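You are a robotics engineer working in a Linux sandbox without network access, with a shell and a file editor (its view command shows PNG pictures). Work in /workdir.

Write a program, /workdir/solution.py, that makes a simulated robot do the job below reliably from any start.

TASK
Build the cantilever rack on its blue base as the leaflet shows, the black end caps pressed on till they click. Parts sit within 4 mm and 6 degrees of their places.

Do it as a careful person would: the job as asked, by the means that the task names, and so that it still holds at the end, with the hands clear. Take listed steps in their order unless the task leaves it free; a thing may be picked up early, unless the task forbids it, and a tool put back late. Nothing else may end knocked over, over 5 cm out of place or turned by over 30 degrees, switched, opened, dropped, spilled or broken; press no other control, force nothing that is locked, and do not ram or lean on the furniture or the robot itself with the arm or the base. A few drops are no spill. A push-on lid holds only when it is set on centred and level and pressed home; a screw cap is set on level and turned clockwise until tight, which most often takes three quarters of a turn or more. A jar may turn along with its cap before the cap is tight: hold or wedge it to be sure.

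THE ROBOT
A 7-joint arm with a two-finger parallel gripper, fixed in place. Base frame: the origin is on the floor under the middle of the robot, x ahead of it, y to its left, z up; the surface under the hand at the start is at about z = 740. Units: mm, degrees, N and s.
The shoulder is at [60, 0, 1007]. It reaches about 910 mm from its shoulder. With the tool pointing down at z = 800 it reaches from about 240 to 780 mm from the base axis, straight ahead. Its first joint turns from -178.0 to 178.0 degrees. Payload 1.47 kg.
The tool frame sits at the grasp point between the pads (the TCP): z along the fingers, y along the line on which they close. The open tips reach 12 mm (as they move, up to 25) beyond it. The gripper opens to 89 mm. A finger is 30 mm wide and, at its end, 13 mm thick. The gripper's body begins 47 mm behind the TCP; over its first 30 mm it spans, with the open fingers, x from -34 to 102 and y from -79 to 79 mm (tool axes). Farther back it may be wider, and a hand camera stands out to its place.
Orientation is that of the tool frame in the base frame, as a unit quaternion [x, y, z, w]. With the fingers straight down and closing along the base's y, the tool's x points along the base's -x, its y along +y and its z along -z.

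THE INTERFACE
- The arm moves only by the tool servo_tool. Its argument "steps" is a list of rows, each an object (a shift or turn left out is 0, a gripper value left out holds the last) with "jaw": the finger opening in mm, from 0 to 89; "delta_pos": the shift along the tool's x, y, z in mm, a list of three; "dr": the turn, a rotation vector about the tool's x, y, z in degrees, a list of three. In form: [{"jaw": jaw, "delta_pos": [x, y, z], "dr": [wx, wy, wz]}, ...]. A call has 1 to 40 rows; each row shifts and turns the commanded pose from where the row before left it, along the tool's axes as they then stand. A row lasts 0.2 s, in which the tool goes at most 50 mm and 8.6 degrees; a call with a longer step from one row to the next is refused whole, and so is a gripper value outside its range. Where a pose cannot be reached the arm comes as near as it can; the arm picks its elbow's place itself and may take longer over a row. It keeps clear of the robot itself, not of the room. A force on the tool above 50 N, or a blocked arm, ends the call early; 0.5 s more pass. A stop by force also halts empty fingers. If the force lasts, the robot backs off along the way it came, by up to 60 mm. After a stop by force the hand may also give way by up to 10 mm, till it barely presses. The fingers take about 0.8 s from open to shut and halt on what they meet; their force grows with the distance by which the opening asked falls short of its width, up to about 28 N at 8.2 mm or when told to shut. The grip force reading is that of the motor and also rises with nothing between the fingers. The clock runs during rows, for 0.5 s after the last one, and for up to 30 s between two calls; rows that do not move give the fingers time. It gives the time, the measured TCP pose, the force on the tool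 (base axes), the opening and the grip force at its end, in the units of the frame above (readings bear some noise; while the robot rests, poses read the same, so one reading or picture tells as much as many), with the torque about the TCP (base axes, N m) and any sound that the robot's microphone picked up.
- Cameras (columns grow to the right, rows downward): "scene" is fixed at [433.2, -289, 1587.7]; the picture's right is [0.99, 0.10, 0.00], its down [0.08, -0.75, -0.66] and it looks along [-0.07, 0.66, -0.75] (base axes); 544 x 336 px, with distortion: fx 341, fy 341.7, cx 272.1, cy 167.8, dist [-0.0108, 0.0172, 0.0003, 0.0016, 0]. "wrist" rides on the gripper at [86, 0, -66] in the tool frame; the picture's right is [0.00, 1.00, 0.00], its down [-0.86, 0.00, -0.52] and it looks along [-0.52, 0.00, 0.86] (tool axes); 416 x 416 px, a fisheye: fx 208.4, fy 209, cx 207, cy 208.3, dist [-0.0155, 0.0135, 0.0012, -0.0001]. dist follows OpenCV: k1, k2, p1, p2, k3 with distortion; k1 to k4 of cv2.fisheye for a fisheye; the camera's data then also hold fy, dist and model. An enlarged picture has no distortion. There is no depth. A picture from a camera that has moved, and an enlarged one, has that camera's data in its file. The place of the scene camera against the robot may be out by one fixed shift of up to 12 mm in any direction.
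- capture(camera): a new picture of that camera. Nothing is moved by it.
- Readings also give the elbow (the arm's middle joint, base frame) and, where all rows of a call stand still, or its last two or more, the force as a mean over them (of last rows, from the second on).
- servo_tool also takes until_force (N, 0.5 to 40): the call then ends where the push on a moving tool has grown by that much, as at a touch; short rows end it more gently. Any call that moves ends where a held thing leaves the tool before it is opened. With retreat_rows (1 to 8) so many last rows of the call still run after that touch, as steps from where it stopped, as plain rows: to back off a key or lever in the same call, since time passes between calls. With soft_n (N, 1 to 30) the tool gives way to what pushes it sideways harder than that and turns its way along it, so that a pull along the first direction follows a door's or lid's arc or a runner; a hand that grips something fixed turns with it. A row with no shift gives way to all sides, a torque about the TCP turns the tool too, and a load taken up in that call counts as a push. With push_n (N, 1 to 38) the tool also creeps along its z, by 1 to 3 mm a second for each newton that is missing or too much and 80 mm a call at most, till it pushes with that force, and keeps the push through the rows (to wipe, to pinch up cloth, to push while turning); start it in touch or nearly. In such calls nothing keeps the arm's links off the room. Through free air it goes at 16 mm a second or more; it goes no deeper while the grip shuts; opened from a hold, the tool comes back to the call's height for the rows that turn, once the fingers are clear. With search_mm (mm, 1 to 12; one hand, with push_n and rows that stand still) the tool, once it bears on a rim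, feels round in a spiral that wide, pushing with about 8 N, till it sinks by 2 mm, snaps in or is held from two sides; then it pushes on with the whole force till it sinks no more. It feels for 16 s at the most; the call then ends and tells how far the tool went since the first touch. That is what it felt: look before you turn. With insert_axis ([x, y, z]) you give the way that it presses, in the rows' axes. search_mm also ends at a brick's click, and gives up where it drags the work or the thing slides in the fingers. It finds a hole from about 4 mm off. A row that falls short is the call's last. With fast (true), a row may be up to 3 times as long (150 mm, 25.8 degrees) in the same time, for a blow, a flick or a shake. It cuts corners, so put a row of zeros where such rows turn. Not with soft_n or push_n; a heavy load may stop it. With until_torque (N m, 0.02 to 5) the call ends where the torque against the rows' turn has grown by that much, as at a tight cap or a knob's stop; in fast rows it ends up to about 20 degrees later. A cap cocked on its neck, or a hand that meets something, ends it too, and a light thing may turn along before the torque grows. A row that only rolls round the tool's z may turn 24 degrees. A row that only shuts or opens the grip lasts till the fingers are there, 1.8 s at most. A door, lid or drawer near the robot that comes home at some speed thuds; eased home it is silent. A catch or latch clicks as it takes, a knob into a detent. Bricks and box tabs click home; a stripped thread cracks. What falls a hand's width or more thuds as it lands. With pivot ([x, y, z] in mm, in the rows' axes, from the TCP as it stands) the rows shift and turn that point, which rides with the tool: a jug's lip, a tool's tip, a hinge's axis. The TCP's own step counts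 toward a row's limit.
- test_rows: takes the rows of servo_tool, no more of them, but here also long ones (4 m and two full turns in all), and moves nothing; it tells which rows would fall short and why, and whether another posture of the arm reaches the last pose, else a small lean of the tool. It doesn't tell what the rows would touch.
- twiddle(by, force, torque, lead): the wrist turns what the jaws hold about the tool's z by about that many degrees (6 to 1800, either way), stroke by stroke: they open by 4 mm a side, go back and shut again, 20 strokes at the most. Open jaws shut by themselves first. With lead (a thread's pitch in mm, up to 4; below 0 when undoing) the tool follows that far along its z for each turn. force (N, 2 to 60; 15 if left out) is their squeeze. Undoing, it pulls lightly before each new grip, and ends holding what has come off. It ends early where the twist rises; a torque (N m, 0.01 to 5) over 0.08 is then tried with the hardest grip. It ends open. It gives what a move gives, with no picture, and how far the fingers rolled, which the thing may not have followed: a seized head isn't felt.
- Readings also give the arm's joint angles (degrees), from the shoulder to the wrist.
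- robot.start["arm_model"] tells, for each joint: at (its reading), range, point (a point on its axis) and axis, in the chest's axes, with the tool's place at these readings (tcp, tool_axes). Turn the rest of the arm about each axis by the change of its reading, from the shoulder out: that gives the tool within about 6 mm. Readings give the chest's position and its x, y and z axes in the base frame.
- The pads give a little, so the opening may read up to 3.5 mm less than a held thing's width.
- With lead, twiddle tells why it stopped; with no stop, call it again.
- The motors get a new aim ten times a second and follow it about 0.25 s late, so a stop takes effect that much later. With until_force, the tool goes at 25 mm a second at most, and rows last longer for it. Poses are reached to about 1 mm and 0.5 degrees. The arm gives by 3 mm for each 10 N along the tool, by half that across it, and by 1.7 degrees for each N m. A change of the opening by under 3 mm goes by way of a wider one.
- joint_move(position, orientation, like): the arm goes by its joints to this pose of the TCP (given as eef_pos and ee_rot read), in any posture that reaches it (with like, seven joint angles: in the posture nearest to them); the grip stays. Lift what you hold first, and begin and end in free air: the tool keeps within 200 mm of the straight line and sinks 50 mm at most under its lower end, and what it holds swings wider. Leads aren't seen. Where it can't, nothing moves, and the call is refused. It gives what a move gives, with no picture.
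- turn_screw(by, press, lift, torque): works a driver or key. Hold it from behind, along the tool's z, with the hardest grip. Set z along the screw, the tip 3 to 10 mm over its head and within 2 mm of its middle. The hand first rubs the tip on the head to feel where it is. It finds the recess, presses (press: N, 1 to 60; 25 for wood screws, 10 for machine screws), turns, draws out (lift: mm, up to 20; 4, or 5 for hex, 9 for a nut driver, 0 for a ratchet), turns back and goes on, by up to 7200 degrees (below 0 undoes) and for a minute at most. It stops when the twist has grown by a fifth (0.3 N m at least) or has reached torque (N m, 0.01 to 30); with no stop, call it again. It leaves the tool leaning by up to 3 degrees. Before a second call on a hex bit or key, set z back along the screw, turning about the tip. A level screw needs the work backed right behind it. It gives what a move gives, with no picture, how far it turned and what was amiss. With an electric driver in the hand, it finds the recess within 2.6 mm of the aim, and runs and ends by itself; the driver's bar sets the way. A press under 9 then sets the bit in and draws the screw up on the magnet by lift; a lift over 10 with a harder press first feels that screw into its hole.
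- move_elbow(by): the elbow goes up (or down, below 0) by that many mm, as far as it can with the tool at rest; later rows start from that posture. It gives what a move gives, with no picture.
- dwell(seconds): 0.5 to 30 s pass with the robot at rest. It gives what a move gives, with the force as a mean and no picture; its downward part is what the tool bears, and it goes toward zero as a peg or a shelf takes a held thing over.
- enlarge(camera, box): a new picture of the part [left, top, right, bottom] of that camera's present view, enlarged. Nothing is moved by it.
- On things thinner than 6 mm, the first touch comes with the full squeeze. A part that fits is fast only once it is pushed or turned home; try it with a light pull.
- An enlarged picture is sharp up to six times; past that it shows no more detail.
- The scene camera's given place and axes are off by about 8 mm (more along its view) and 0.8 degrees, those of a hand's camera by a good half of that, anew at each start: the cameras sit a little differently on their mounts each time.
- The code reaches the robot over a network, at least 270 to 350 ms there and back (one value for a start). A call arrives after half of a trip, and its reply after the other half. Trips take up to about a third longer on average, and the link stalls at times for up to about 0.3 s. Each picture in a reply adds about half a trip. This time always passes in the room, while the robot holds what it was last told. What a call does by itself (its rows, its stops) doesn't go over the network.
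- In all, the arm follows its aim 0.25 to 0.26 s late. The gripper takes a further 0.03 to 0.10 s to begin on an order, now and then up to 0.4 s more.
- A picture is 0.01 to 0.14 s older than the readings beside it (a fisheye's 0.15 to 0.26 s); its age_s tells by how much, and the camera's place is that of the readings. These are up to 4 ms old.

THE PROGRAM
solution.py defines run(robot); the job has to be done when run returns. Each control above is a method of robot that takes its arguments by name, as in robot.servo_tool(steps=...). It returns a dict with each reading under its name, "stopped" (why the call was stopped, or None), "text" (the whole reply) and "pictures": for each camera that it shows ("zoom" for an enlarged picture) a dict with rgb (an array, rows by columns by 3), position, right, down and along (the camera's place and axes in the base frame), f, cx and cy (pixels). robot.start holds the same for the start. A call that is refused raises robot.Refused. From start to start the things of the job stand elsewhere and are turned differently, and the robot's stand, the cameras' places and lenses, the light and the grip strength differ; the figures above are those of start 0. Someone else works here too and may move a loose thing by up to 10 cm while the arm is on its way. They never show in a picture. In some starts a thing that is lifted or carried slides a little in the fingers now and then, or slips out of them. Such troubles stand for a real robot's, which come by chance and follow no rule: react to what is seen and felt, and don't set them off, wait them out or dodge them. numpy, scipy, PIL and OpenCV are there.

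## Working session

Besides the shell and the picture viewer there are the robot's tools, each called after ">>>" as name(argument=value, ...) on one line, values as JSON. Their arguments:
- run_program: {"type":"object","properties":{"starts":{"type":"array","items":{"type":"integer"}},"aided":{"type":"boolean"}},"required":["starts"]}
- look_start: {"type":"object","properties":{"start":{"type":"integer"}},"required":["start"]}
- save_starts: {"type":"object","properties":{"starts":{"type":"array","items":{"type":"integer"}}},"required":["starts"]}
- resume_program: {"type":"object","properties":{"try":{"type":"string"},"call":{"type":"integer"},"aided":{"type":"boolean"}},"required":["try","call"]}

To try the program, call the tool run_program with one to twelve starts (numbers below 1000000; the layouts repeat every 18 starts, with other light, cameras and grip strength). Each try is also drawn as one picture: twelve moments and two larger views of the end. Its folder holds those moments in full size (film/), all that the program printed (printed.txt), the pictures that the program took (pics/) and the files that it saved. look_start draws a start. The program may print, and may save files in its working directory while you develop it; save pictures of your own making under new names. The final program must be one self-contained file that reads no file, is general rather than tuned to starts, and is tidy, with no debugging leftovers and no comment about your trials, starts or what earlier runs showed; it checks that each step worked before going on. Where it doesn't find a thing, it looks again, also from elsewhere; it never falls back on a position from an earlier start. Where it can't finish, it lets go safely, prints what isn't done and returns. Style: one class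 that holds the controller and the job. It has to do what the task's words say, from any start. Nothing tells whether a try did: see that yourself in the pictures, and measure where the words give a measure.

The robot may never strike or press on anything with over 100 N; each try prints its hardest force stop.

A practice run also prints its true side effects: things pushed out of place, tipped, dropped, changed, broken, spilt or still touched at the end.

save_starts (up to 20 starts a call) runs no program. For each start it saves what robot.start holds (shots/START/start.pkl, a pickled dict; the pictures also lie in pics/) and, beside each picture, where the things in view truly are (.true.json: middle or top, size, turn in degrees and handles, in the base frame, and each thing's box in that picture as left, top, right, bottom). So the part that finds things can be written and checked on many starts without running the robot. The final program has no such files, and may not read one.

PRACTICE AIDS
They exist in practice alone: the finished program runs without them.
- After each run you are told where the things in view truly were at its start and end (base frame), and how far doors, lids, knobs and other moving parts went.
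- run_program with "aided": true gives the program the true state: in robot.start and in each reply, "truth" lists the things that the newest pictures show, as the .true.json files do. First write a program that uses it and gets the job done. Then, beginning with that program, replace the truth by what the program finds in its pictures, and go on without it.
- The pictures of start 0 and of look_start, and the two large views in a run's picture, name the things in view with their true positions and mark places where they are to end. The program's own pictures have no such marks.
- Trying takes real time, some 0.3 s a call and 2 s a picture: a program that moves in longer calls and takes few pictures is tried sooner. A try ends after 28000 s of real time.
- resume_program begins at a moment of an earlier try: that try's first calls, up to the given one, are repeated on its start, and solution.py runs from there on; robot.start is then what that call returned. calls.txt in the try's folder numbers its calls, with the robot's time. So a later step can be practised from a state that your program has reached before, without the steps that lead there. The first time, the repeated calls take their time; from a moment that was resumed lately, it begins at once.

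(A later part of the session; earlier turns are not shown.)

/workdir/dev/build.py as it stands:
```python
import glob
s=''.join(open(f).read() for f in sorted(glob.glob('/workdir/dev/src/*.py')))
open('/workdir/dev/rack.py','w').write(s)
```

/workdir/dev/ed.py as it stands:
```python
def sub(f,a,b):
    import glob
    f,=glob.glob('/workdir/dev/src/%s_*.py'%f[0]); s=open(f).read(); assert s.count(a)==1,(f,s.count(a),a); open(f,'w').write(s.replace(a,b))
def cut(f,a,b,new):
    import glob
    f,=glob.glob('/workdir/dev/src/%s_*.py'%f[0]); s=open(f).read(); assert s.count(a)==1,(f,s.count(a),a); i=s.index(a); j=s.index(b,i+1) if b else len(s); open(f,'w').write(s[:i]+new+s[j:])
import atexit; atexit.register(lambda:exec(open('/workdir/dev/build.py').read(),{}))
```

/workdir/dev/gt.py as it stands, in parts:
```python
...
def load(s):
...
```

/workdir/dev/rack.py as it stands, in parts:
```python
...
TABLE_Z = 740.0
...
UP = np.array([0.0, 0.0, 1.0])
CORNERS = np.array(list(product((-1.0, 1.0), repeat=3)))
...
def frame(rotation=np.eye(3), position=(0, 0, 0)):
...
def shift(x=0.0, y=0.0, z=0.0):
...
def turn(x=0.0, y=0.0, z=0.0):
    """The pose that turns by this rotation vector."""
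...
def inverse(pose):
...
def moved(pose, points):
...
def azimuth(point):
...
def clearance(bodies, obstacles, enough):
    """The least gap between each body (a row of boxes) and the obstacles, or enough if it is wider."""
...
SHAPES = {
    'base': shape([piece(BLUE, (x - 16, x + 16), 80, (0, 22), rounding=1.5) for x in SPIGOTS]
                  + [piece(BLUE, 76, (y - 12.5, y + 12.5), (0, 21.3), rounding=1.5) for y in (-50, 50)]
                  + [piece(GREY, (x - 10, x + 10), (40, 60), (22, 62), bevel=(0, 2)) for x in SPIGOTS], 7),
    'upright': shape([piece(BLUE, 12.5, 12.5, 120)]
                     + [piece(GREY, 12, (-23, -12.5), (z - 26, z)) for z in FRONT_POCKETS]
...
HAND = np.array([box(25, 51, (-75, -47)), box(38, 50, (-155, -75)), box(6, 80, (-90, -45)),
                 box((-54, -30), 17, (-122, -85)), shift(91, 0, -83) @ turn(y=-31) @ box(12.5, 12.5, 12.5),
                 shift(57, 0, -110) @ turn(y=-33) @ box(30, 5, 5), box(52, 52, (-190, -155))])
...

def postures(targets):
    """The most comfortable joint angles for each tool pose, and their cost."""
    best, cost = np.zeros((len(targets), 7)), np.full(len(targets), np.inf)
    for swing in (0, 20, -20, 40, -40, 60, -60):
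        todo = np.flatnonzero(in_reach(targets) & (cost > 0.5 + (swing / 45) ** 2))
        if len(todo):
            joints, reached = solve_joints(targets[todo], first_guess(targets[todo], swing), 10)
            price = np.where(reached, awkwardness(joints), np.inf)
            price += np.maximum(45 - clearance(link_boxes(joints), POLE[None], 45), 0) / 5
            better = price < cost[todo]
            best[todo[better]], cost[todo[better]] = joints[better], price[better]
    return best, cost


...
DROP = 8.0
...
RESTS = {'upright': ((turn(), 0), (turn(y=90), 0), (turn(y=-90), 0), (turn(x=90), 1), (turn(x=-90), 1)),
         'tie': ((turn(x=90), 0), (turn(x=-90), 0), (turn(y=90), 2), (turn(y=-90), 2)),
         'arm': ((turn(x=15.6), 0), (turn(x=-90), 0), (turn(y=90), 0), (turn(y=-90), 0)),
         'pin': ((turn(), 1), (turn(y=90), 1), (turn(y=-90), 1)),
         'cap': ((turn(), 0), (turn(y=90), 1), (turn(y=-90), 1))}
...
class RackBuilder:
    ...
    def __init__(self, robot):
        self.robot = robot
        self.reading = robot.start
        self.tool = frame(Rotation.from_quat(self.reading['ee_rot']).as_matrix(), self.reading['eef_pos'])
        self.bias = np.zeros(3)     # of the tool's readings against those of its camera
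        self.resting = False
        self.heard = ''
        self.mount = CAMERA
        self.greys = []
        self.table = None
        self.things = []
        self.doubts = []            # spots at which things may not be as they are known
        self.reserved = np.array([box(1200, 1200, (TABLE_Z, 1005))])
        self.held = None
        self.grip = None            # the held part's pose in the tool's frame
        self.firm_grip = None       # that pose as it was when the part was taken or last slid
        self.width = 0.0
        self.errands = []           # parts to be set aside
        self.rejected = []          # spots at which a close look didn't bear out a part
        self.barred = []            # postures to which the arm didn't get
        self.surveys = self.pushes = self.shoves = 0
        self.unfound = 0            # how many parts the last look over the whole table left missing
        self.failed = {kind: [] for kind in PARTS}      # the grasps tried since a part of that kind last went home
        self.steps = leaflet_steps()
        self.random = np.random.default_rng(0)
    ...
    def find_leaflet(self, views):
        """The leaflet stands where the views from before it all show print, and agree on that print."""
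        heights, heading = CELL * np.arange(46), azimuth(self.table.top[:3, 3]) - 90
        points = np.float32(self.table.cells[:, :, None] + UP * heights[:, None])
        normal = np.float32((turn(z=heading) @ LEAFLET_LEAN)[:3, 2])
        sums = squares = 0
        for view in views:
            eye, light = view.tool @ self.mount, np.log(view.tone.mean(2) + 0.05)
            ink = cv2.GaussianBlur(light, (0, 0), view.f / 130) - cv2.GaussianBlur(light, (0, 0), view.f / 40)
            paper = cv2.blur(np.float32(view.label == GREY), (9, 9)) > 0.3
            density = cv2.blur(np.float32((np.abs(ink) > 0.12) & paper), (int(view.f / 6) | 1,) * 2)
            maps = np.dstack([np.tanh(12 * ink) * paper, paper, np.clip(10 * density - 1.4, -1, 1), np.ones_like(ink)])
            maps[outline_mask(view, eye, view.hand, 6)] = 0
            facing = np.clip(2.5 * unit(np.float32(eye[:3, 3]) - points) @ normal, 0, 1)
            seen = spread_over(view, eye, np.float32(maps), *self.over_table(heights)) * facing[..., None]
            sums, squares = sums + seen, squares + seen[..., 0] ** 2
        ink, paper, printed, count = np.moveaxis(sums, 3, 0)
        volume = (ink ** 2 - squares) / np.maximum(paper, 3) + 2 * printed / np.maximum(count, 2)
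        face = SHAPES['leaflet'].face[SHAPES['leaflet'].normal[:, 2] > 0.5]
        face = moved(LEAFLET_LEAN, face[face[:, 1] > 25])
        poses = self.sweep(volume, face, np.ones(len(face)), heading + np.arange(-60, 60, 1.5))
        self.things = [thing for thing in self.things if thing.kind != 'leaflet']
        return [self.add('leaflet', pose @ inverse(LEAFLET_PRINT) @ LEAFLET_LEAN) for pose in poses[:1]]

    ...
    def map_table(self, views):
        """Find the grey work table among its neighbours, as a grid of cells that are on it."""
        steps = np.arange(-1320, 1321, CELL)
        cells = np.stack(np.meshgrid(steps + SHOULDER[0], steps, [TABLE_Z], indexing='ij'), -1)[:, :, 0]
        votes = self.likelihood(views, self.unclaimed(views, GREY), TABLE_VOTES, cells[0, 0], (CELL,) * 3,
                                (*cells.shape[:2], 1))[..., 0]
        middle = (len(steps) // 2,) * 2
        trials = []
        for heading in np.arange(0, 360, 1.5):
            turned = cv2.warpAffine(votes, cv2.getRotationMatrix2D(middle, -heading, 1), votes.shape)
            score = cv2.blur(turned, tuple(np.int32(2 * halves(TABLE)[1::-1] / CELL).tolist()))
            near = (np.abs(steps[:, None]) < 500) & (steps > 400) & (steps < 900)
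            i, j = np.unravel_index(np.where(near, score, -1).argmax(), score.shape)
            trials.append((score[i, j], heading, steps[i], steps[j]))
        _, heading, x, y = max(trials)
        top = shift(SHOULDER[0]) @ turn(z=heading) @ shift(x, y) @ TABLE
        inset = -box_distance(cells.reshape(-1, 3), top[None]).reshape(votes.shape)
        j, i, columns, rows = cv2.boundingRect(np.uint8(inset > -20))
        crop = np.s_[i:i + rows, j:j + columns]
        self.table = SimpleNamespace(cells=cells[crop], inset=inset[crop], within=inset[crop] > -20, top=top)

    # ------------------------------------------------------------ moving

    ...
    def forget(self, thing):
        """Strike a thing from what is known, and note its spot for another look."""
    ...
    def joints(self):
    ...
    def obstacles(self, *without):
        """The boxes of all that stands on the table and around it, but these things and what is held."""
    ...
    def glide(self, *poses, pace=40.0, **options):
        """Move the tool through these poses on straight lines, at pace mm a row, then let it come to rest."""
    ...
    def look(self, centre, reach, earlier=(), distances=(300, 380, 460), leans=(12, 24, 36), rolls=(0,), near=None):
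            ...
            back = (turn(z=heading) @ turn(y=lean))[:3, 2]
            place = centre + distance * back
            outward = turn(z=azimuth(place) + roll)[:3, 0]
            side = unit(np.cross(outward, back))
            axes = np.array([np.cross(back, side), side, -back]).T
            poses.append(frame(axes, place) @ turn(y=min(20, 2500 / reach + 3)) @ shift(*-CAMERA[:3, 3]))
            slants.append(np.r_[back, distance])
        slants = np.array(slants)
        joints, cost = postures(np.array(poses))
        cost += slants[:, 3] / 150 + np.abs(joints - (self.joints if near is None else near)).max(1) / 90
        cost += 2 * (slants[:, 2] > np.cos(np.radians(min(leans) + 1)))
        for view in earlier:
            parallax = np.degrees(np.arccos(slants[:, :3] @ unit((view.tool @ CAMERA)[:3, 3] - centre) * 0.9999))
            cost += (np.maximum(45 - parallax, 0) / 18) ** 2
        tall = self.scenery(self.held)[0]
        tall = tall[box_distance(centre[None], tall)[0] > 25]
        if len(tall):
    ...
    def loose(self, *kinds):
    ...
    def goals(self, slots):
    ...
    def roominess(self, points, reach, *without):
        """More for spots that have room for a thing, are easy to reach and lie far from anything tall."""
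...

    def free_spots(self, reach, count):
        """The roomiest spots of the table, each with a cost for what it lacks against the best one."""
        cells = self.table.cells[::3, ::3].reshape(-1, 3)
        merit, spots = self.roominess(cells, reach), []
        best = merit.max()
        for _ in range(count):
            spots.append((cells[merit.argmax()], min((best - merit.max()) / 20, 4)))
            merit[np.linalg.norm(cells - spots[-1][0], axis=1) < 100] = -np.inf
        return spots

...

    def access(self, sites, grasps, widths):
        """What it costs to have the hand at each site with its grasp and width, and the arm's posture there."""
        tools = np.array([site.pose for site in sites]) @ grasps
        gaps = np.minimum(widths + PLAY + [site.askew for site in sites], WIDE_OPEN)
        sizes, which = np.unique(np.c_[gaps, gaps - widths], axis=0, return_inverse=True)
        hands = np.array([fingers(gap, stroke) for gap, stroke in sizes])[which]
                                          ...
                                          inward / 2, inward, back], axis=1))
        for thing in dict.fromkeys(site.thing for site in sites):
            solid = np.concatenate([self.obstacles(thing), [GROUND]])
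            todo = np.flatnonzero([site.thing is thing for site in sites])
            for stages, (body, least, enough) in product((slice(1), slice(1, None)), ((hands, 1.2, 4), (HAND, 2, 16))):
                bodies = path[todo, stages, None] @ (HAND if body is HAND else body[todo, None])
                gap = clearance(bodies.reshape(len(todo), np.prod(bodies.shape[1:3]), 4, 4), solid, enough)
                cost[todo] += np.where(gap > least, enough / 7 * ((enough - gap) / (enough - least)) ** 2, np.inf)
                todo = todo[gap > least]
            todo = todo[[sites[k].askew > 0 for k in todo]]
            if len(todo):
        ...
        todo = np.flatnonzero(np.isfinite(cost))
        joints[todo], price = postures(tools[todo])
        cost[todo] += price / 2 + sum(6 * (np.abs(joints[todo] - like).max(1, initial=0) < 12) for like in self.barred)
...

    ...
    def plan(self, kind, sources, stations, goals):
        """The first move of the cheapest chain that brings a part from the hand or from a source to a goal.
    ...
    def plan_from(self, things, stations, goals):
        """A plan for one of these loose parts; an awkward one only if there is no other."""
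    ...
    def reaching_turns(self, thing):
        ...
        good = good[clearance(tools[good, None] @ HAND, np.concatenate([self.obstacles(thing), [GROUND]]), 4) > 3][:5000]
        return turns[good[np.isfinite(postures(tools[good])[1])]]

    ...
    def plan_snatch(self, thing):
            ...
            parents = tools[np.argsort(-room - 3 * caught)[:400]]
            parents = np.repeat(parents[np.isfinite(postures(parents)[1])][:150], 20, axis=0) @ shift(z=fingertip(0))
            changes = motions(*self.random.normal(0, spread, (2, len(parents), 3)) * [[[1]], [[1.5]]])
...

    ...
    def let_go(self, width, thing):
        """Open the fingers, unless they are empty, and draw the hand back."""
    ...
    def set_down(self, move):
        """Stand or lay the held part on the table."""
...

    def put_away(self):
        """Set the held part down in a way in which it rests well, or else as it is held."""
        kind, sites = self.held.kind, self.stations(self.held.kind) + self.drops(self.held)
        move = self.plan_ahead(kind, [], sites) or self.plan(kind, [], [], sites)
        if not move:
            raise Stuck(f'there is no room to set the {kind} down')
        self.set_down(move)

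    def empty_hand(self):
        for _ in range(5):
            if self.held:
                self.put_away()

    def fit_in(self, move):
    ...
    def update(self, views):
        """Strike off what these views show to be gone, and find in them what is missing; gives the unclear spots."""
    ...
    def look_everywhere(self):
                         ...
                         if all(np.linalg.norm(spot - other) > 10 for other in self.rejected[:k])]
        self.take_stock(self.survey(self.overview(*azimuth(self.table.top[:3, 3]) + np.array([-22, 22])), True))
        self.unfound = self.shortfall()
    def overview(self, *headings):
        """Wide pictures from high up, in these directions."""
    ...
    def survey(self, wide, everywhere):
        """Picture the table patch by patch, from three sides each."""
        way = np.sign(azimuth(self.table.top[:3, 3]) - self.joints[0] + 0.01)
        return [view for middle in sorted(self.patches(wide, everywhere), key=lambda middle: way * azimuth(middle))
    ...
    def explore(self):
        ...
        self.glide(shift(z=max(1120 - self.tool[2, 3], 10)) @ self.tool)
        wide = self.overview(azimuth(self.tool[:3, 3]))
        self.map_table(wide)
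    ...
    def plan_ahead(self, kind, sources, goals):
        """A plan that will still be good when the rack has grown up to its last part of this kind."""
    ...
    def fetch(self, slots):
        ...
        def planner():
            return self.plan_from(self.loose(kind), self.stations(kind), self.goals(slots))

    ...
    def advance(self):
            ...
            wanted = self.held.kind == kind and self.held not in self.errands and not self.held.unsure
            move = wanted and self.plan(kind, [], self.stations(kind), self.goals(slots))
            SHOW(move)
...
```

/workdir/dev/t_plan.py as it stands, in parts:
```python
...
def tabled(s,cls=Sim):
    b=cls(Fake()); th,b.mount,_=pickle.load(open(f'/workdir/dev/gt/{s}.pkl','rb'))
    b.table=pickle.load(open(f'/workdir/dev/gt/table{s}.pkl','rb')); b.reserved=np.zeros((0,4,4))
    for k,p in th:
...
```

```bash
cd /workdir/dev; cat > /tmp/e.py <<'EOF'
from ed import *
sub('c','''def postures(targets):
    """The most comfortable joint angles for each tool pose, and their cost."""''','''def postures(targets, heading):
    """The most comfortable joint angles for each tool pose, and their cost, for work that lies towards heading."""''')
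sub('c','''POLE[None], 45), 0) / 5
''','''POLE[None], 45), 0) / 5
            price += 2 * np.clip(np.abs(joints[:, 0] - heading) - 120, 0, 20)
''')
sub('f','''        self.table = None
''','''        self.table = None
        self.heading = azimuth(self.tool[:3, 3])        # in which the table lies
''')
sub('g','''azimuth(self.table.top[:3, 3]) - 90''','''self.heading - 90''')
sub('g','''within=inset[crop] > -20, top=top)
''','''within=inset[crop] > -20, top=top)
        self.heading = azimuth(top[:3, 3])
''')
sub('h','postures(np.array(poses))','postures(np.array(poses), self.heading)')
sub('i','postures(tools[todo])','postures(tools[todo], self.heading)')
sub('i','postures(tools[good])','postures(tools[good], self.heading)')
sub('i','postures(parents)','postures(parents, self.heading)')
sub('k','''self.overview(*azimuth(self.table.top[:3, 3]) + np.array([-22, 22])), True))''','''self.overview(self.heading - 22, self.heading + 22), True))''')
sub('k','''np.sign(azimuth(self.table.top[:3, 3]) - self.joints[0] + 0.01)''','''np.sign(self.heading - self.joints[0] + 0.01)''')
sub('k','''        wide = self.overview(azimuth(self.tool[:3, 3]))''','''        wide = self.overview(self.heading)''')
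sub('k','''self.overview(*azimuth(self.table.top[:3, 3]) + np.array([-22, 22]))''','''self.overview(self.heading - 22, self.heading + 22)''')
sub('i','''((hands, 1.2, 4), (HAND, 2, 16))):''','''((hands, 1.2, 4), (HAND, spare, 16))):''')
sub('i','''        for thing in dict.fromkeys(site.thing for site in sites):
''','''        spare = 0.5 if self.held else 2
        for thing in dict.fromkeys(site.thing for site in sites):
''')
cut('i','    def free_spots(','    def access(','''    def sites_at(self, spot, kind, rests, lack):
        """The sites at which a part has room to be set down on this spot of the table."""
        form, sites = SHAPES[kind], []
        for (rest, cost), heading in product(rests, range(0, 360, 30)):
            pose = turn(z=azimuth(spot) + heading) @ rest
            pose[:3, 3] = spot - UP * moved(pose, form.vertices)[:, 2].min()
            sites.append(self.site(pose, cost + lack))
        bodies = np.array([site.pose for site in sites])[:, None] @ form.boxes
        inset = self.inset(moved(bodies, CORNERS)).min((1, 2))
        room = clearance(bodies, self.obstacles(), 25)
        return [site for site, free, gap in zip(sites, room, inset) if free > 20 and gap > 35]

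    def stations(self, kind, spots=5, rests=None):
        """Sites at which a part can be set down, on so many of the roomiest spots at which it fits in several ways."""
        rests, cells = rests or RESTS[kind], self.table.cells[::3, ::3].reshape(-1, 3)
        merit, sites = self.roominess(cells, min(SHAPES[kind].reach, 70)), []
        best = merit.max()
        for _ in range(6 * spots):
            spot = cells[merit.argmax()]
            more = self.sites_at(spot, kind, rests, min((best - merit.max()) / 20, 4))
            roomy = len(more) > 4 * len(rests)
            merit[np.linalg.norm(cells - spot, axis=1) < (100 if roomy else 45)] = -np.inf
            sites, spots = sites + more, spots - roomy
            if not spots or np.isinf(merit).all():
                break
        return sites

    def drops(self, thing, spots=5):
        """Sites at which a part can be let go just as it is turned now, on the table or a little above it."""
        return [self.site(shift(z=z) @ site.pose, site.cost + DROP + z / 2)
                for site in self.stations(thing.kind, spots, [(frame(thing.pose[:3, :3]), 0)]) for z in (0, 6, 14)]

''')
cut('j','    def put_away(','    def empty_hand(','''    def put_away(self):
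        """Set the held part down in a way in which it rests well, or else as it is held; if need be, right here."""
        thing = self.held
        for spots in (5, 20):
            sites = self.stations(thing.kind, spots) + self.drops(thing, spots)
            move = self.plan_ahead(thing.kind, [], sites) or self.plan(thing.kind, [], [], sites)
            if move:
                return self.set_down(move)
        self.glide(shift(z=TABLE_Z - self.tool[2, 3]) @ self.tool, pace=5, until_force=3)
        self.let_go(self.width, thing)
        return self.forget(thing)

''')
EOF
PYTHONPATH=. python3 /tmp/e.py; cat rp.py | head -60; grep -n "heading" gt.py | head
```

```text
from dv import *
import os
class Run:
    def __init__(s,name):
        s.dir=glob.glob(f'/workdir/runs/{name}*')[-1]; s.P,s.L=pickle.load(open(s.dir+'/data.pkl','rb'))
    def at(s,call):
        f=[x for x in sorted(glob.glob(s.dir+'/snap/*.pkl')) if int(x[-8:-4])<=call][-1]
        b=RackBuilder(Fake()); b.__dict__.update(pickle.load(open(f,'rb'))); return b
    def views(s,b,a,c): return [b.make_view(p,p['gap']) for p in s.P if a<=p['call']<=c]
    def rgb(s,call): return min(s.P,key=lambda p:abs(p['call']-call))['rgb']
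    def truth(s,call): return next(l['truth'] for l in s.L[call-1::-1] if l.get('truth'))
def dbg(): rack.DEBUG=print
class Done(Exception): pass
class Replay:
    class Refused(Exception): pass
    def __init__(s,r,k,end): s.r=r; s.k=k; s.end=end; s.start=dict(pictures=dict(wrist=dict(f=208.4,cx=207,cy=208.3,rgb=np.zeros((416,416,3))))); s.truth=None
    def __getattr__(s,name):
        def f(**a):
            if s.k>=s.end: raise Done('end')
            l=s.r.L[s.k]; s.k+=1
            if l['call']!=name: raise Done('diverged at %d: %s for %s'%(s.k,name,l['call']))
            if 'refused' in l: raise s.Refused(l['refused'])
            s.truth=l.get('truth') or s.truth
            return dict(l,pictures={'zoom':next((p for p in s.r.P if p['call']==s.k),None)})
        return f
def truthfn(get):
    def truth(kind,pose,tool=None):
        c=[x for x in get() or [] if x['name'].endswith(kind)]
        if not c: return ''
        p=pose[:3,3]+(31*UP if kind=='base' else 0); t=min(c,key=lambda x:np.linalg.norm(x['centre']-p))
        e=(p-t['centre'])@(np.eye(3) if tool is None else tool[:3,:3])
        return 'T%s tilt %.0f/%.0f'%(e.round(1),np.degrees(np.arccos(np.clip(pose[2,2],-1,1))),t['tilt'])
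    return truth
def replay(r,call,end=None,cls=None):
    f=[x for x in sorted(glob.glob(r.dir+'/snap/*.pkl')) if int(x[-8:-4])<call][-1]
    b=(cls or RackBuilder)(Fake()); b.__dict__.update(pickle.load(open(f,'rb'))); R=b.robot=Replay(r,int(f[-8:-4]),end or call)
    rack.TRUTH=truthfn(lambda:R.truth); rack.LOG=lambda *a:print(R.k,*a)
    try:
        while True:
            try: b.advance()
            except Stuck as e: print('STUCK',e)
    except Done as e: print(e)
    return b
```

```bash
cd /workdir/dev; export OMP_NUM_THREADS=1 OPENBLAS_NUM_THREADS=1
sed -i "s|b.reserved=np.zeros((0,4,4))$|b.reserved=np.zeros((0,4,4)); b.heading=azimuth(b.table.top[:3,3])|" t_plan.py
python3 - <<'EOF'
import re
s=open('rp.py').read()
s=s.replace("b.__dict__.update(pickle.load(open(f,'rb'))); return b","b.__dict__.update(pickle.load(open(f,'rb'))); b.heading=azimuth(b.table.top[:3,3]); return b")
s=s.replace("b.__dict__.update(pickle.load(open(f,'rb'))); R=","b.__dict__.update(pickle.load(open(f,'rb'))); b.heading=azimuth(b.table.top[:3,3]); R=")
open('rp.py','w').write(s)
s=open('t54.py').read()
s=re.sub(r"    print\('spots'.*\n","",s)
open('t54.py','w').write(s)
EOF
python3 t54.py; cat > t56.py <<'EOF'
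from t_plan import *
print([(s%18,int(tabled(s).heading)) for s in range(45,63)])
EOF
python3 t56.py; time LIM=30 python3 t_plan.py $(seq 45 62)
```

```text
arm [[ 0.25  0.97  0.   -7.34]
 [-0.    0.   -1.   12.61]
 [-0.97  0.25  0.   21.15]
 [ 0.    0.    0.    1.  ]] 20.000000000000007
100 42
st 14 6 6
dr 42 18 18
[('leaflet', array([ 26., 649., 745.])), ('tie', array([270., 534., 762.])), ('tie', array([-222.,  462.,  748.])), ('arm', array([-241.,  318.,  789.])), ('arm', array([-130.,  527.,  751.])), ('arm', array([-106.,  425.,  755.])), ('arm', array([-53., 311., 759.])), ('arm', array([ 77., 592., 810.])), ('arm', array([-66., 584., 751.]))]
[(9, 46), (10, 43), (11, -30), (12, 78), (13, 71), (14, 47), (15, -27), (16, 78), (17, 15), (0, 57), (1, 43), (2, 50), (3, 83), (4, 69), (5, 67), (6, 47), (7, 32), (8, 20)]
L10 21s regrasps 2   
L9 23s regrasps 6   
L11 15s regrasps 5   
L12 20s regrasps 4  *arm[19] 43° 60° | 
L13 25s regrasps 6  *tie[4] 0° 0° | 
L14 17s regrasps 3  *arm[1] 9° 14° |; *tie[16] 59° 30° | 
L15 11s regrasps 2   
L17 14s regrasps 4   
L0 10s regrasps 1   
L1 20s regrasps 5  *arm[29] 32° 14° | 
L2 28s regrasps 7  *arm[9] 0° 0° |; *arm[15] 0° 0° | 
L3 30s regrasps 5  *tie[6] 15° 15° |; arm[35] 30° 60° | FAIL cap []
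L4 36s regrasps 6   
L5 64s regrasps 4  *pin[3] 58° 58° |; PUSH arm [-54. 490.] by [-59.  10.] [1] 35°; *cap[2] 5° 5° | 
L6 27s regrasps 4  *pin[0] 0° 5° |; *pin[28] 0° 0° |; *pin[3] 64° 64° DROP | 
L7 13s regrasps 5  *arm[5] 30° 30° | 
L8 45s regrasps 6  *upr[8] 10° 74° |; *arm ASKEW[15] 45° 45° |; PUSH arm [555. 379.] by [90.  0.] [1] 6°; *pin[0] 2° 21° |; *arm[2] 17° 14° | 
L16 400s regrasps 95  *arm[4] 15° 15° |; *arm[22] 7° 7° DROP |; *tie ASKEW[16] 14° 15° |; *upr[4] 45° 44° |; *cap[3] 30° 29° |; tie[38] 15° 15° | FAIL tie []
real	7m42.610s
user	13m15.748s
sys	0m18.031s
```

```bash
cd /workdir/dev; export OMP_NUM_THREADS=1 OPENBLAS_NUM_THREADS=1
cat > /tmp/e.py <<'EOF'
from ed import *
sub('i','''        spare = 0.5 if self.held else 2
''','''        in_hand = (grasps == inverse(self.grip)).all((1, 2)) if self.held else np.zeros(len(sites), bool)
''')
sub('i','''((hands, 1.2, 4), (HAND, spare, 16))):''','''((hands, 1.2, 4), (HAND, 2, 16))):''')
sub('i','''solid, enough)
                cost[todo] += np.where(gap > least''','''solid, enough)
                gap = np.minimum(gap + 1.5 * (body is HAND) * in_hand[todo], enough)
                cost[todo] += np.where(gap > least''')
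EOF
PYTHONPATH=. python3 /tmp/e.py; sed -i 's/t0<400/t0<100/' t_plan.py; V=1 python3 t_plan.py 52 57; python3 -c "
import pickle
print([k for k,p in pickle.load(open('gt/57.pkl','rb'))[0]])"
```

```text
L3 25s regrasps 5  *tie[6] 15° 15° |; upr[5] 29° 29°; upr[6] 0° 0°; tie[7] 0° 0°; tie[22] 15° 75° |; tie[4] 90° 0°; arm[4] 30° 14°; arm[7] 14° 14°; pin[2] 0° 0°; pin[2] 0° 0°; arm[5] 0° 0°; arm[13] 11° 14° |; arm[4] 30° 14°; pin[2] 0° 0°; pin[2] 0° 0°; arm[6] 14° 30°; arm[35] 30° 60° |; arm[17] 0° 90° |; arm[3] 45° 44°; pin[2] 0° 0°; pin[3] 30° 29°; cap[2] 0° 0° FAIL cap []
L16 101s regrasps 25  *arm[4] 15° 15° |; *arm[22] 7° 7° DROP |; *tie ASKEW[16] 14° 15° |; *upr[4] 45° 44° |; *cap[3] 30° 29° |; upr[6] 30° 30°; upr[17] 1° 90° |; upr[5] 45° 44°; tie[26] 44° 45° |; tie[9] 90° 0°; tie[38] 15° 15° |; tie[22] 14° 15° |; tie[22] 14° 15° |; tie[22] 14° 15° |; tie[22] 14° 15° |; tie[22] 14° 15° |; tie[22] 14° 15° |; tie[22] 14° 15° |; tie[22] 14° 15° |; tie[22] 14° 15° |; tie[22] 14° 15° |; tie[22] 14° 15° |; tie[22] 14° 15° |; tie[22] 14° 15° |; tie[22] 14° 15° |; tie[22] 14° 15° |; tie[22] 14° 15° |; tie[22] 14° 15° | FAIL tie [[324, 696, 747]]
['leaflet', 'base', 'upright', 'upright', 'arm', 'pin', 'arm', 'pin', 'arm', 'pin', 'arm', 'pin', 'arm', 'pin', 'arm', 'pin', 'tie', 'tie', 'arm holder', 'pin holder', 'upright holder', 'tie holder', 'cap']
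```

```bash
cd /workdir/dev; export OMP_NUM_THREADS=1 OPENBLAS_NUM_THREADS=1
cat > /tmp/e.py <<'EOF'
from ed import *
sub('k','''            return self.plan_from(self.loose(kind), self.stations(kind), self.goals(slots))''','''            self.foreseen = self.stations(kind)
            return self.plan_from(self.loose(kind), self.foreseen, self.goals(slots))''')
sub('k','''self.plan(kind, [], self.stations(kind), self.goals(slots))''','''self.plan(kind, [], self.stations(kind) + self.foreseen, self.goals(slots))''')
sub('f','''        self.errands = []  ''','''        self.foreseen = []          # the stations on which the plan counted when the held part was taken
        self.errands = []  ''')
sub('i','def stations(self, kind, spots=5,','def stations(self, kind, spots=6,')
sub('i','def drops(self, thing, spots=5)','def drops(self, thing, spots=6)')
sub('j','for spots in (5, 20)','for spots in (6, 20)')
EOF
PYTHONPATH=. python3 /tmp/e.py; time LIM=30 python3 t_plan.py $(seq 45 62)
```

```text
L10 22s regrasps 2   
L9 26s regrasps 6   
L11 18s regrasps 5   
L12 22s regrasps 4  *arm[19] 43° 60° | 
L14 17s regrasps 2  *arm[1] 9° 14° |; *tie[16] 59° 30° | 
L13 27s regrasps 6  *tie[4] 0° 0° | 
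L15 12s regrasps 2   
L17 17s regrasps 4   
L0 11s regrasps 1   
L16 49s regrasps 11  *arm[4] 15° 15° |; *arm[22] 7° 7° DROP |; *tie ASKEW[16] 14° 15° |; *upr[4] 45° 44° |; *cap[3] 30° 29° |; arm[40] 0° 0° | 
L1 22s regrasps 5  *arm[29] 32° 14° | 
L2 29s regrasps 7  *arm[9] 0° 0° |; *arm[15] 0° 0° | 
L3 28s regrasps 5  *tie[6] 15° 15° |; arm[35] 30° 60° | FAIL cap []
L4 27s regrasps 5   
L6 28s regrasps 4  *pin[0] 0° 5° |; *pin[28] 0° 0° |; *pin[3] 64° 64° DROP | 
L5 58s regrasps 4  *pin[3] 58° 58° |; PUSH arm [-54. 490.] by [-59.  10.] [1] 35°; *cap[2] 5° 5° | 
L7 14s regrasps 5  *arm[5] 30° 30° | 
L8 50s regrasps 6  *upr[8] 10° 74° |; *arm ASKEW[15] 45° 45° |; PUSH arm [555. 379.] by [90.  0.] [1] 6°; *pin[0] 2° 21° |; *arm[2] 17° 14° | 
real	4m25.080s
user	7m39.676s
sys	0m15.252s
```

```bash
cd /workdir/dev; cat src/a_geometry.py src/b_shapes.py src/e_grasps.py; cat build.py mksol.py
```

```text
"""Build the cantilever rack on its base, in the order of the leaflet.

The wrist camera finds every part, holder and obstacle by fitting its known shape to the pictures. Each
part is then gripped in a way that suits its place in the rack (it is set down and gripped anew where it
lies badly), measured in the fingers, and fed into its place by sight and feel.

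Lengths are in mm, angles in degrees and forces in N. A pose is a 4 x 4 matrix; so is a box, which maps the
cube from -1 to 1 to the space that it fills.
"""
from itertools import product
from types import SimpleNamespace

import cv2
import numpy as np
from scipy.linalg import block_diag
from scipy.sparse.csgraph import dijkstra
from scipy.spatial import ConvexHull
from scipy.spatial.transform import Rotation

TABLE_Z = 740.0
SHOULDER = np.array([60.0, 0.0, 1007.0])
UP = np.array([0.0, 0.0, 1.0])
CORNERS = np.array(list(product((-1.0, 1.0), repeat=3)))
RIMS = np.array([point for point in product(np.linspace(-1, 1, 13), repeat=3) if np.sort(np.abs(point))[1] == 1])


# ---------------------------------------------------------------- poses and boxes

def frame(rotation=np.eye(3), position=(0, 0, 0)):
    pose = np.eye(4)
    pose[:3, :3], pose[:3, 3] = rotation, position
    return pose


def shift(x=0.0, y=0.0, z=0.0):
    return frame(position=(x, y, z))


def turn(x=0.0, y=0.0, z=0.0):
    """The pose that turns by this rotation vector."""
    return frame(cv2.Rodrigues(np.radians([x, y, z], dtype=float))[0])


def inverse(pose):
    return np.linalg.inv(pose)


def moved(pose, points):
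    return points @ np.swapaxes(pose[..., :3, :3], -1, -2) + pose[..., None, :3, 3]


def unit(vectors):
    return vectors / (np.linalg.norm(vectors, axis=-1, keepdims=True) + 1e-9)


def difference(a, b):
    """The shift and the rotation vector that take pose a to pose b, in the axes of a."""
    step = inverse(a) @ b
    return np.r_[step[:3, 3], Rotation.from_matrix(step[:3, :3]).as_rotvec(degrees=True)]


def stepped(pose, step):
    return pose @ shift(*step[:3]) @ turn(*step[3:])


def motions(shifts, turns):
    """The poses that make these shifts and turn by these rotation vectors."""
    poses = np.tile(np.eye(4), (len(turns), 1, 1))
    poses[:, :3, :3], poses[:, :3, 3] = Rotation.from_rotvec(turns, degrees=True).as_matrix(), shifts
    return poses


def levelled(pose):
    """The same place and heading, flat on the table."""
    return shift(*pose[:2, 3], TABLE_Z) @ turn(z=np.degrees(np.arctan2(pose[1, 0], pose[0, 0])))


def azimuth(point):
    return np.degrees(np.arctan2(point[..., 1] - SHOULDER[1], point[..., 0] - SHOULDER[0]))


def radius(point):
    return np.linalg.norm(point[..., :2] - SHOULDER[:2], axis=-1)


def box(x, y, z):
    """The box that spans these ranges; a single number stands for a range about zero."""
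    spans = np.array([(-s, s) if np.isscalar(s) else s for s in (x, y, z)], float)
    return frame(np.diag(np.ptp(spans, axis=1) / 2), spans.mean(1))


def halves(boxes):
    return np.linalg.norm(boxes[..., :3, :3], axis=-2)


def box_distance(points, boxes):
    """How far each point is from each box (points by boxes); below zero inside."""
    size = halves(boxes)
    axes = boxes[:, :3, :3] / size[:, None]
    local = points @ axes.transpose(1, 0, 2).reshape(3, -1)
    out = np.abs(local.reshape(len(points), -1, 3) - np.einsum('mi,mij->mj', boxes[:, :3, 3], axes)) - size
    return np.linalg.norm(np.maximum(out, 0), axis=2) + np.minimum(out.max(2), 0)


def box_gaps(first, second):
    """The gap between the boxes of each pair, by separating axes; below zero where they overlap."""
    a, b = halves(first), halves(second)
    axes = np.swapaxes(first[:, :3, :3] / a[:, None], 1, 2)
    r = axes @ (second[:, :3, :3] / b[:, None])
    t = np.einsum('nij,nj->ni', axes, second[:, :3, 3] - first[:, :3, 3])
    q = np.abs(r)
    gap = np.maximum((np.abs(t) - a - np.einsum('nij,nj->ni', q, b)).max(1),
                     (np.abs(np.einsum('ni,nij->nj', t, r)) - b - np.einsum('ni,nij->nj', a, q)).max(1))
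    after, before = [1, 2, 0], [2, 0, 1]
    across = (np.abs(t[:, before, None] * r[:, after] - t[:, after, None] * r[:, before])
              - a[:, after, None] * q[:, before] - a[:, before, None] * q[:, after]
              - b[:, None, after] * q[:, :, before] - b[:, None, before] * q[:, :, after])
    length = np.sqrt(np.maximum(1 - r * r, 1e-9))
    return np.maximum(gap, np.where(length > 0.05, across / length, -np.inf).max((1, 2)))


def clearance(bodies, obstacles, enough):
    """The least gap between each body (a row of boxes) and the obstacles, or enough if it is wider."""
    result = np.full(len(bodies), float(enough))
    if len(bodies) == 0 or len(obstacles) == 0:
        return result
    flat = bodies.reshape(-1, 4, 4)
    centres, reach = flat[:, :3, 3], np.linalg.norm(halves(flat), axis=1) + enough
    low, high = (centres - reach[:, None]).min(0), (centres + reach[:, None]).max(0)
    extent = np.abs(obstacles[:, :3, :3]).sum(2)
    obstacles = obstacles[((obstacles[:, :3, 3] + extent > low) & (obstacles[:, :3, 3] - extent < high)).all(1)]
    for start in range(0, len(flat) if len(obstacles) else 0, 4000):
        some = slice(start, start + 4000)
        i, j = np.nonzero(box_distance(centres[some], obstacles) < reach[some, None])
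        np.minimum.at(result, (i + start) // bodies.shape[1], box_gaps(flat[i + start], obstacles[j]))
    return result


def ray_hits(origin, targets, boxes):
    """How far the ray towards each target goes before it enters each box (targets by boxes)."""
    local = inverse(boxes).astype(np.float32)
    start = local[:, :3, :3] @ origin.astype(np.float32) + local[:, :3, 3]
    pace = local[:, :3, :3] @ unit(targets - origin).T.astype(np.float32)
    pace[np.abs(pace) < 1e-9] = 1e-9
    middle, half = -start[..., None] / pace, 1 / np.abs(pace)
    enter, leave = (middle - half).max(1), (middle + half).min(1)
    return np.where((enter < leave) & (enter > 0), enter, np.inf).T


# ---------------------------------------------------------------- the things of the job

GREY, BLUE, GREEN, ORANGE, YELLOW, BLACK, WOOD, OTHER, PRINT, HIDDEN, CLAIMED = range(11)


def piece(colour, x, y, z, bevel=(0, 0), rounding=0.0, circular=False):
    """A convex piece: a box or an upright cylinder, with rounded edges or a bevel below and above."""
    bounds = box(x, y, z)
    size = halves(bounds) - rounding
    angles = np.arange(12) * np.pi / 6
    ring = 1.02 * np.c_[np.cos(angles), np.sin(angles)] if circular else CORNERS[::2, :2]
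    levels = {(-size[2], bevel[0]), (bevel[0] - size[2], 0), (size[2] - bevel[1], 0), (size[2], bevel[1])}
    vertices = np.vstack([np.c_[ring * (size[:2] - inset), np.full(len(ring), h)] for h, inset in levels])
    return SimpleNamespace(colour=colour, box=bounds, rounding=rounding, vertices=vertices + bounds[:3, 3])


def shape(pieces, spacing, count=1, blunt=0.05):
    """Points along the edges, on the faces and inside of a thing, by which it is matched to pictures."""
    boxes = np.array([p.box for p in pieces])
    edges, faces = [], []
    random = np.random.default_rng(0)
    for number, part in enumerate(pieces):
        hull = ConvexHull(part.vertices)
        for corners, neighbours, plane in zip(hull.points[hull.simplices], hull.neighbors, hull.equations):
            area = np.linalg.norm(np.cross(corners[1] - corners[0], corners[2] - corners[0])) / 2
            mix = random.dirichlet((1, 1, 1), int(np.ceil(area / (1.5 * spacing) ** 2)))
            faces += [np.r_[m @ corners, plane[:3], area / len(mix), number] for m in mix]
            for k, other in enumerate(hull.equations[neighbours]):
                if plane[:3] @ other[:3] < 0.999 and tuple(plane) < tuple(other):
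                    a, b = corners[k - 1], corners[k - 2]
                    n = max(1, round(np.linalg.norm(b - a) / spacing))
                    edges += [np.r_[a + (b - a) * (i + 0.5) / n, unit(b - a), plane[:3], other[:3], number]
                              for i in range(n)]
    edges, faces = np.array(edges), np.array(faces)
    colours = np.array([p.colour for p in pieces])
    volumes = halves(boxes).prod(1) * (colours == colours[0])
    owners = random.choice(len(pieces), 400, p=volumes ** 0.7 / (volumes ** 0.7).sum())
    inside = moved(boxes[owners], random.uniform(-0.7, 0.7, (400, 1, 3)))[:, 0]
    corners = moved(boxes, CORNERS).reshape(-1, 3)
    return SimpleNamespace(
        count=count, blunt=blunt, boxes=boxes, colours=colours, corners=corners, inside=inside,
        vertices=np.vstack([p.vertices for p in pieces]), rounding=np.array([p.rounding for p in pieces]),
        centre=volumes @ boxes[:, :3, 3] / volumes.sum(), reach=np.linalg.norm(corners, axis=1).max(),
        edge=edges[:, :3], tangent=edges[:, 3:6], sides=edges[:, 6:12].reshape(-1, 2, 3),
        edge_piece=edges[:, 12].astype(int),
        face=faces[:, :3], normal=faces[:, 3:6], area=faces[:, 6], face_piece=faces[:, 7].astype(int))


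SPIGOTS = (-90, 90)
FRONT_POCKETS = (-80, -2, 76)
BACK_POCKETS = (-60, 40)
SHAPES = {
    'base': shape([piece(BLUE, (x - 16, x + 16), 80, (0, 22), rounding=1.5) for x in SPIGOTS]
                  + [piece(BLUE, 76, (y - 12.5, y + 12.5), (0, 21.3), rounding=1.5) for y in (-50, 50)]
                  + [piece(GREY, (x - 10, x + 10), (40, 60), (22, 62), bevel=(0, 2)) for x in SPIGOTS], 7),
    'upright': shape([piece(BLUE, 12.5, 12.5, 120)]
                     + [piece(GREY, 12, (-23, -12.5), (z - 26, z)) for z in FRONT_POCKETS]
                     + [piece(GREY, 12, (12.5, 23), (z - 26, z)) for z in BACK_POCKETS], 5, count=2),
    'tie': shape([piece(GREEN, 100, 7.5, (5.5, 20.5))]
                 + [piece(GREEN, (x - 8, x + 8), (-7.5, -1.5), (-20.5, 5.5), bevel=(1.5, 0)) for x in SPIGOTS],
                 4, count=2, blunt=0.24),
    'arm': shape([piece(ORANGE, 10, (-49, 49), (3, 23)),
                  piece(ORANGE, 8, (43, 49), (-23, 3), bevel=(1.5, 0))], 3, count=6, blunt=0.17),
    'pin': shape([piece(YELLOW, 7, 7, (-3, 19), bevel=(0, 1.5), circular=True),
                  piece(YELLOW, 4, 4, (-19, -3), bevel=(1.5, 0), circular=True)], 2.5, count=6),
    'cap': shape([piece(BLACK, 12.5, 12.5, (-2.5, 9.5), bevel=(0, 2)),
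                  piece(BLACK, 10, 10, (-9.5, -2.5), bevel=(1, 0))], 2.5, count=2),
    'arm holder': shape([piece(WOOD, 85, 135, (0, 8))]
                        + [piece(WOOD, 85, (y - 4, y + 4), (8, 36.5)) for y in (-77.2, -29.2, 57.8, 105.8)], 9),
    'tie holder': shape([piece(WOOD, 70, 48, (0, 8))]
                        + [piece(WOOD, (x - 5, x + 5), 48, (8, 27.5)) for x in (-55, 55)], 6),
    'upright holder': shape([piece(WOOD, 85, 45, (0, 18))]
                            + [piece(WOOD, (x - 9, x + 9), 9, (18, 36)) for x in (-42, 42)], 6),
    'pin holder': shape([piece(WOOD, 65, 45, (0, 22))], 6),
    'leaflet': shape([piece(PRINT, 210, (0, 297), (-3, 0))], 12),
}
LEAFLET_LEAN = shift(z=5) @ turn(x=60)
LEAFLET_PRINT = shift(10, -2)       # where the middle of the print lies against the sheet's foot
LEAFLET_BACK = inverse(LEAFLET_LEAN) @ np.array(
    [box(210, (0, 190), (0, 3))] + [box(135, (30 * k + 10, 190), (0, 52 * k + 10)) for k in range(1, 5)])
LEAFLET_TILES = np.array([box((x, x + 60), (y, y + 59.4), (-3, 0))
                          for x in range(-210, 210, 60) for y in 59.4 * np.arange(5)])
RACK_ROOM = box(110, 85, (0, 270))
HOLDERS = ('arm holder', 'upright holder', 'tie holder', 'pin holder')
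PARTS = ('upright', 'tie', 'arm', 'pin', 'cap')



# ---------------------------------------------------------------- grasps, resting poses and places

PAD = np.array([(x, 0, z) for x in np.arange(-14, 15, 2.0) for z in np.arange(-12, 25, 2.0)])
PLAY = 9.0
DROP = 8.0
PINCH = shift(z=12)

# The least share of a part's outline that fits a picture, where the part is held and where it sits in the rack.
SHOWN = {'upright': 0.25, 'tie': 0.3, 'arm': 0.5, 'pin': 0, 'cap': 0}
SEATED = {'upright': 0.45, 'tie': 0.55, 'arm': 0.65, 'pin': 0.4, 'cap': 0.4}


def grasp_table(kind, weight, *ways):
    """Grasps of a part: the tool's pose in the part's frame, the width, a cost, the touch's middle, and the strain.

    The strain's share along the vertical tells how hard the part's weight twists it between the pads.
    Each way gives the box that is gripped, a frame in it with the fingers closing along y, the stops along z
    at which the pads may end, an extra cost, and perhaps the only angles from which the hand may come.
    Across, the pads end at the box's middle, at its far side or past it.
    """
    form, rows = SHAPES[kind], []
    for piece, spine, stops, extra, *angles in ways:
        half, thick, _ = np.abs((inverse(spine) @ piece)[:3, :3]).sum(1)
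        tip, poses = fingertip(2 * thick), []
        for angle, stop, side in product(*angles or [range(0, 360, 15)], stops, (0, 180)):
            aside, along = np.round([np.sin(np.radians(angle)), np.cos(np.radians(angle))], 6)
            ends = np.array([0.5, half - 3]) - tip * abs(aside) - 16 * abs(along)
            z = stop - np.sign(along) * (tip * abs(along) + 16 * abs(aside))
            poses += [spine @ shift(x, 0, z) @ turn(y=angle) @ turn(z=side)
                      for x in np.unique(np.r_[np.sign(aside) * ends, -8 * aside])]
        poses = np.array(poses)
        pads = moved(poses, PAD)
        touch = (np.abs(moved(inverse(piece), pads)) < 1).all(2)
        area = 4 * touch.sum(1) + 1e-6
        middle = 4 * np.einsum('np,npj->nj', touch, pads) / area[:, None]
        spread = 4 * (np.linalg.norm(pads - middle[:, None], axis=2) * touch).sum(1) / area + 1e-6
        lever = weight * (form.centre - middle) / spread[:, None]
        cost = extra + 250 / area + 0.1 * np.linalg.norm(lever, axis=1)
        lens = box_distance((poses @ CAMERA)[:, :3, 3], form.boxes).min(1)
        off_axis = np.linalg.norm((inverse(SPINES[kind][0]) @ poses @ CAMERA)[:, :2, 3], axis=1)
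        cost += (np.maximum(50 - lens, 0) / 12) ** 2 + (form.reach > 90) * (np.maximum(50 - off_axis, 0) / 18) ** 2
        free = (clearance(poses[:, None] @ fingers(2 * thick + 2), form.boxes, 1) > 0.5) & (lens > 25)
        free &= (clearance(poses[:, None] @ HAND, form.boxes, 6) > 5) & (area > 110)
        rows.append([column[free] for column in (poses, np.full(len(poses), 2 * thick), cost, middle,
                                                 np.cross(poses[:, :3, 1], lever))])
    return [np.concatenate(column) for column in zip(*rows)]


def across(kind, stops, rolls=(0, 90)):
    return [(SHAPES[kind].boxes[0], SPINES[kind][0] @ turn(z=roll), stops, 0) for roll in rolls]


def over_pocket(top, side):
    return box(12, sorted((-12.5 * side, 23 * side)), (top - 26, top)), shift(0, 5.25 * side, top - 13), (-13, 13), 2


GRASPS = {'upright': grasp_table('upright', 4.3, *across('upright', (-95, -35, -10, 15, 35, 62, 82, 100)),
                                 over_pocket(FRONT_POCKETS[1], -1), over_pocket(BACK_POCKETS[1], 1)),
          'tie': grasp_table('tie', 1.4, *across('tie', 17.9 * np.arange(-4, 5))),
          'arm': grasp_table('arm', 1.2, *across('arm', range(-36, 37, 12)),
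                             (SHAPES['arm'].boxes[1], shift(0, 46, -10), (-12, -6, 4, 10), 3),
                             (box(10, (39, 49), 23), shift(y=44) @ turn(x=90), (-12, -8, 0), 5)),
          'pin': grasp_table('pin', 0.3, *across('pin', (-16, -9, -4, 0, 9), (0,)),
                             (box(7, 7, 19), turn(x=90), (-12, 0, 12), 4, (90, 270))),
          'cap': grasp_table('cap', 0.3, *across('cap', (-7.5, -1.7, 2.5, 6.7), (0,)))}
SYMMETRIES = {'pin': [turn(z=angle) for angle in range(0, 180, 15)], 'cap': [turn(), turn(z=90)]}

# The ways in which each part can be set down, with a cost for those in which it stands less safely.
RESTS = {'upright': ((turn(), 0), (turn(y=90), 0), (turn(y=-90), 0), (turn(x=90), 1), (turn(x=-90), 1)),
         'tie': ((turn(x=90), 0), (turn(x=-90), 0), (turn(y=90), 2), (turn(y=-90), 2)),
         'arm': ((turn(x=15.6), 0), (turn(x=-90), 0), (turn(y=90), 0), (turn(y=-90), 0)),
         'pin': ((turn(), 1), (turn(y=90), 1), (turn(y=-90), 1)),
         'cap': ((turn(), 0), (turn(y=90), 1), (turn(y=-90), 1))}

# How deep each part goes into its place, and from where it comes to the mouth of that place.
DEPTHS = {'upright': 40, 'tie': 26, 'arm': 26, 'pin': 16, 'cap': 7}
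TIPS = {'upright': (0, 0, -120), 'tie': (0, -4.5, -20.5), 'arm': (0, 46, -23), 'pin': (0, 0, -19), 'cap': (0, 0, -9.5)}
LEADS = {'upright': (0, 0, 30), 'tie': (0, 45, 15), 'arm': (0, -40, 0), 'pin': (0, 0, 25), 'cap': (0, 0, 25)}


class Record(SimpleNamespace):
    """Named values that are equal only to themselves."""
    __eq__, __ne__, __hash__ = object.__eq__, object.__ne__, object.__hash__


def Slot(kind, *seats):
    return Record(kind=kind, seats=seats, part=None, misses=0)


def leaflet_steps():
    """The places in the rack, step by step. Each is given by its poses in the frames of what bears it."""
    base = Slot('base')
    posts = [Slot('upright', (base, shift(x, 50, 142))) for x in SPIGOTS]
    steps = [[base], posts]
    steps += [[Slot('tie', *[(post, shift(-x, 20.5, z - 5.5)) for post, x in zip(posts, SPIGOTS)])] for z in BACK_POCKETS]
    for z in FRONT_POCKETS:
        arms = [Slot('arm', (post, shift(0, -62, z - 3))) for post in posts]
        steps += [arms, [Slot('pin', (arm, shift(0, -39, 26))) for arm in arms]]
    return steps + [[Slot('cap', (post, shift(z=122.5))) for post in posts]]


def seat_of(slot):
    """The pose that a part has in this place."""
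    poses = [(bearer.part.pose if bearer.part else seat_of(bearer)) @ seat for bearer, seat in slot.seats]
    if len(poses) == 1:
        return poses[0]
    mouths = [moved(pose, np.array([[x, -4.5, 0]]))[0] for pose, x in zip(poses, SPIGOTS)]
    along = unit(mouths[1] - mouths[0])
    back = unit(np.cross(poses[0][:3, 2] + poses[1][:3, 2], along))
    return frame(np.array([along, back, np.cross(along, back)]).T, np.mean(mouths, axis=0)) @ shift(y=4.5)


def misfit(slot, pose):
    """How far a part at this pose is off its seat at the most, however it is turned where that makes no difference."""
    points = SHAPES[slot.kind].corners * ((0, 0, 1) if slot.kind in SYMMETRIES else 1)
    return np.linalg.norm(moved(pose - seat_of(slot), points), axis=1).max()


def rack_play(kind):
    """How firmly a part of the rack is held to its known pose: it can rock a little about its foot."""
    if kind == 'base':
        return firmness((2, 2, 0.2, 0.05, 0.05, 1))
    return firmness((0.4, 0.4, 0.4, 0.4, 0.4, 0.4), shift(*TIPS[kind]))


def way_in(kind, seat):
    """The shifts from its seat by which a part stands in the free air, at the mouth of its place, and home."""
    mouth = np.array([0, 0, DEPTHS[kind] + 3.0])
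    return np.array([mouth + LEADS[kind], mouth, 0 * mouth]) @ seat[:3, :3].T


def displaced(poses, shifts):
    """Each pose shifted by each of its shifts (poses by shifts)."""
    result = np.repeat(poses[:, None], shifts.shape[1], axis=1)
    result[..., :3, 3] += shifts
    return result


WAY_DOWN = np.array([60 * UP, 30 * UP, 0 * UP])


def slid(grip, slides):
    """The grips that come of these slides between the pads (x, y, z and a turn about y)."""
    return PINCH @ motions(slides[:, :3], slides[:, 3:] * (0, 1, 0)) @ inverse(PINCH) @ grip


def standoff(tools):
    """Where the open hand stands before it goes in to a grasp, and after it has let go."""
    return shift(z=15) @ tools @ shift(z=-60)
import glob
s=''.join(open(f).read() for f in sorted(glob.glob('/workdir/dev/src/*.py')))
open('/workdir/dev/rack.py','w').write(s)
# one file: library + recording proxy
import sys
lim=sys.argv[1] if len(sys.argv)>1 else '3600'
exec(open('/workdir/dev/build.py').read(),{})
r=open('/workdir/dev/rack.py').read(); d=open('/workdir/dev/devrun.py').read()
d=d[:d.index('def quick')].replace('import rack\nfrom rack import *\nfrom spy import *\n',"import types; rack=types.ModuleType('rack'); rack.Record=Record; Record.__module__='rack'; sys.modules['rack']=rack\n")
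d=d.replace('rack.TRUTH=truth; rack.SHOW=show; rack.LOG=s.note=log;','globals().update(TRUTH=truth,SHOW=show,LOG=log); s.note=log;')
d=d[:d.index('def restore')]+d[d.index('class TimeUp'):]
open('/workdir/solution.py','w').write(r+open('/workdir/dev/spy.py').read()+d+'''
def run(robot):
    s,b=setup(robot,%s)
    try: b.run()
    except Exception: traceback.print_exc(file=sys.stdout)
    s.save(); print(len(s.pics),'real %%d cpu %%d'%%(time.time()-s.t0,time.process_time()-s.c0))
'''%lim)
```

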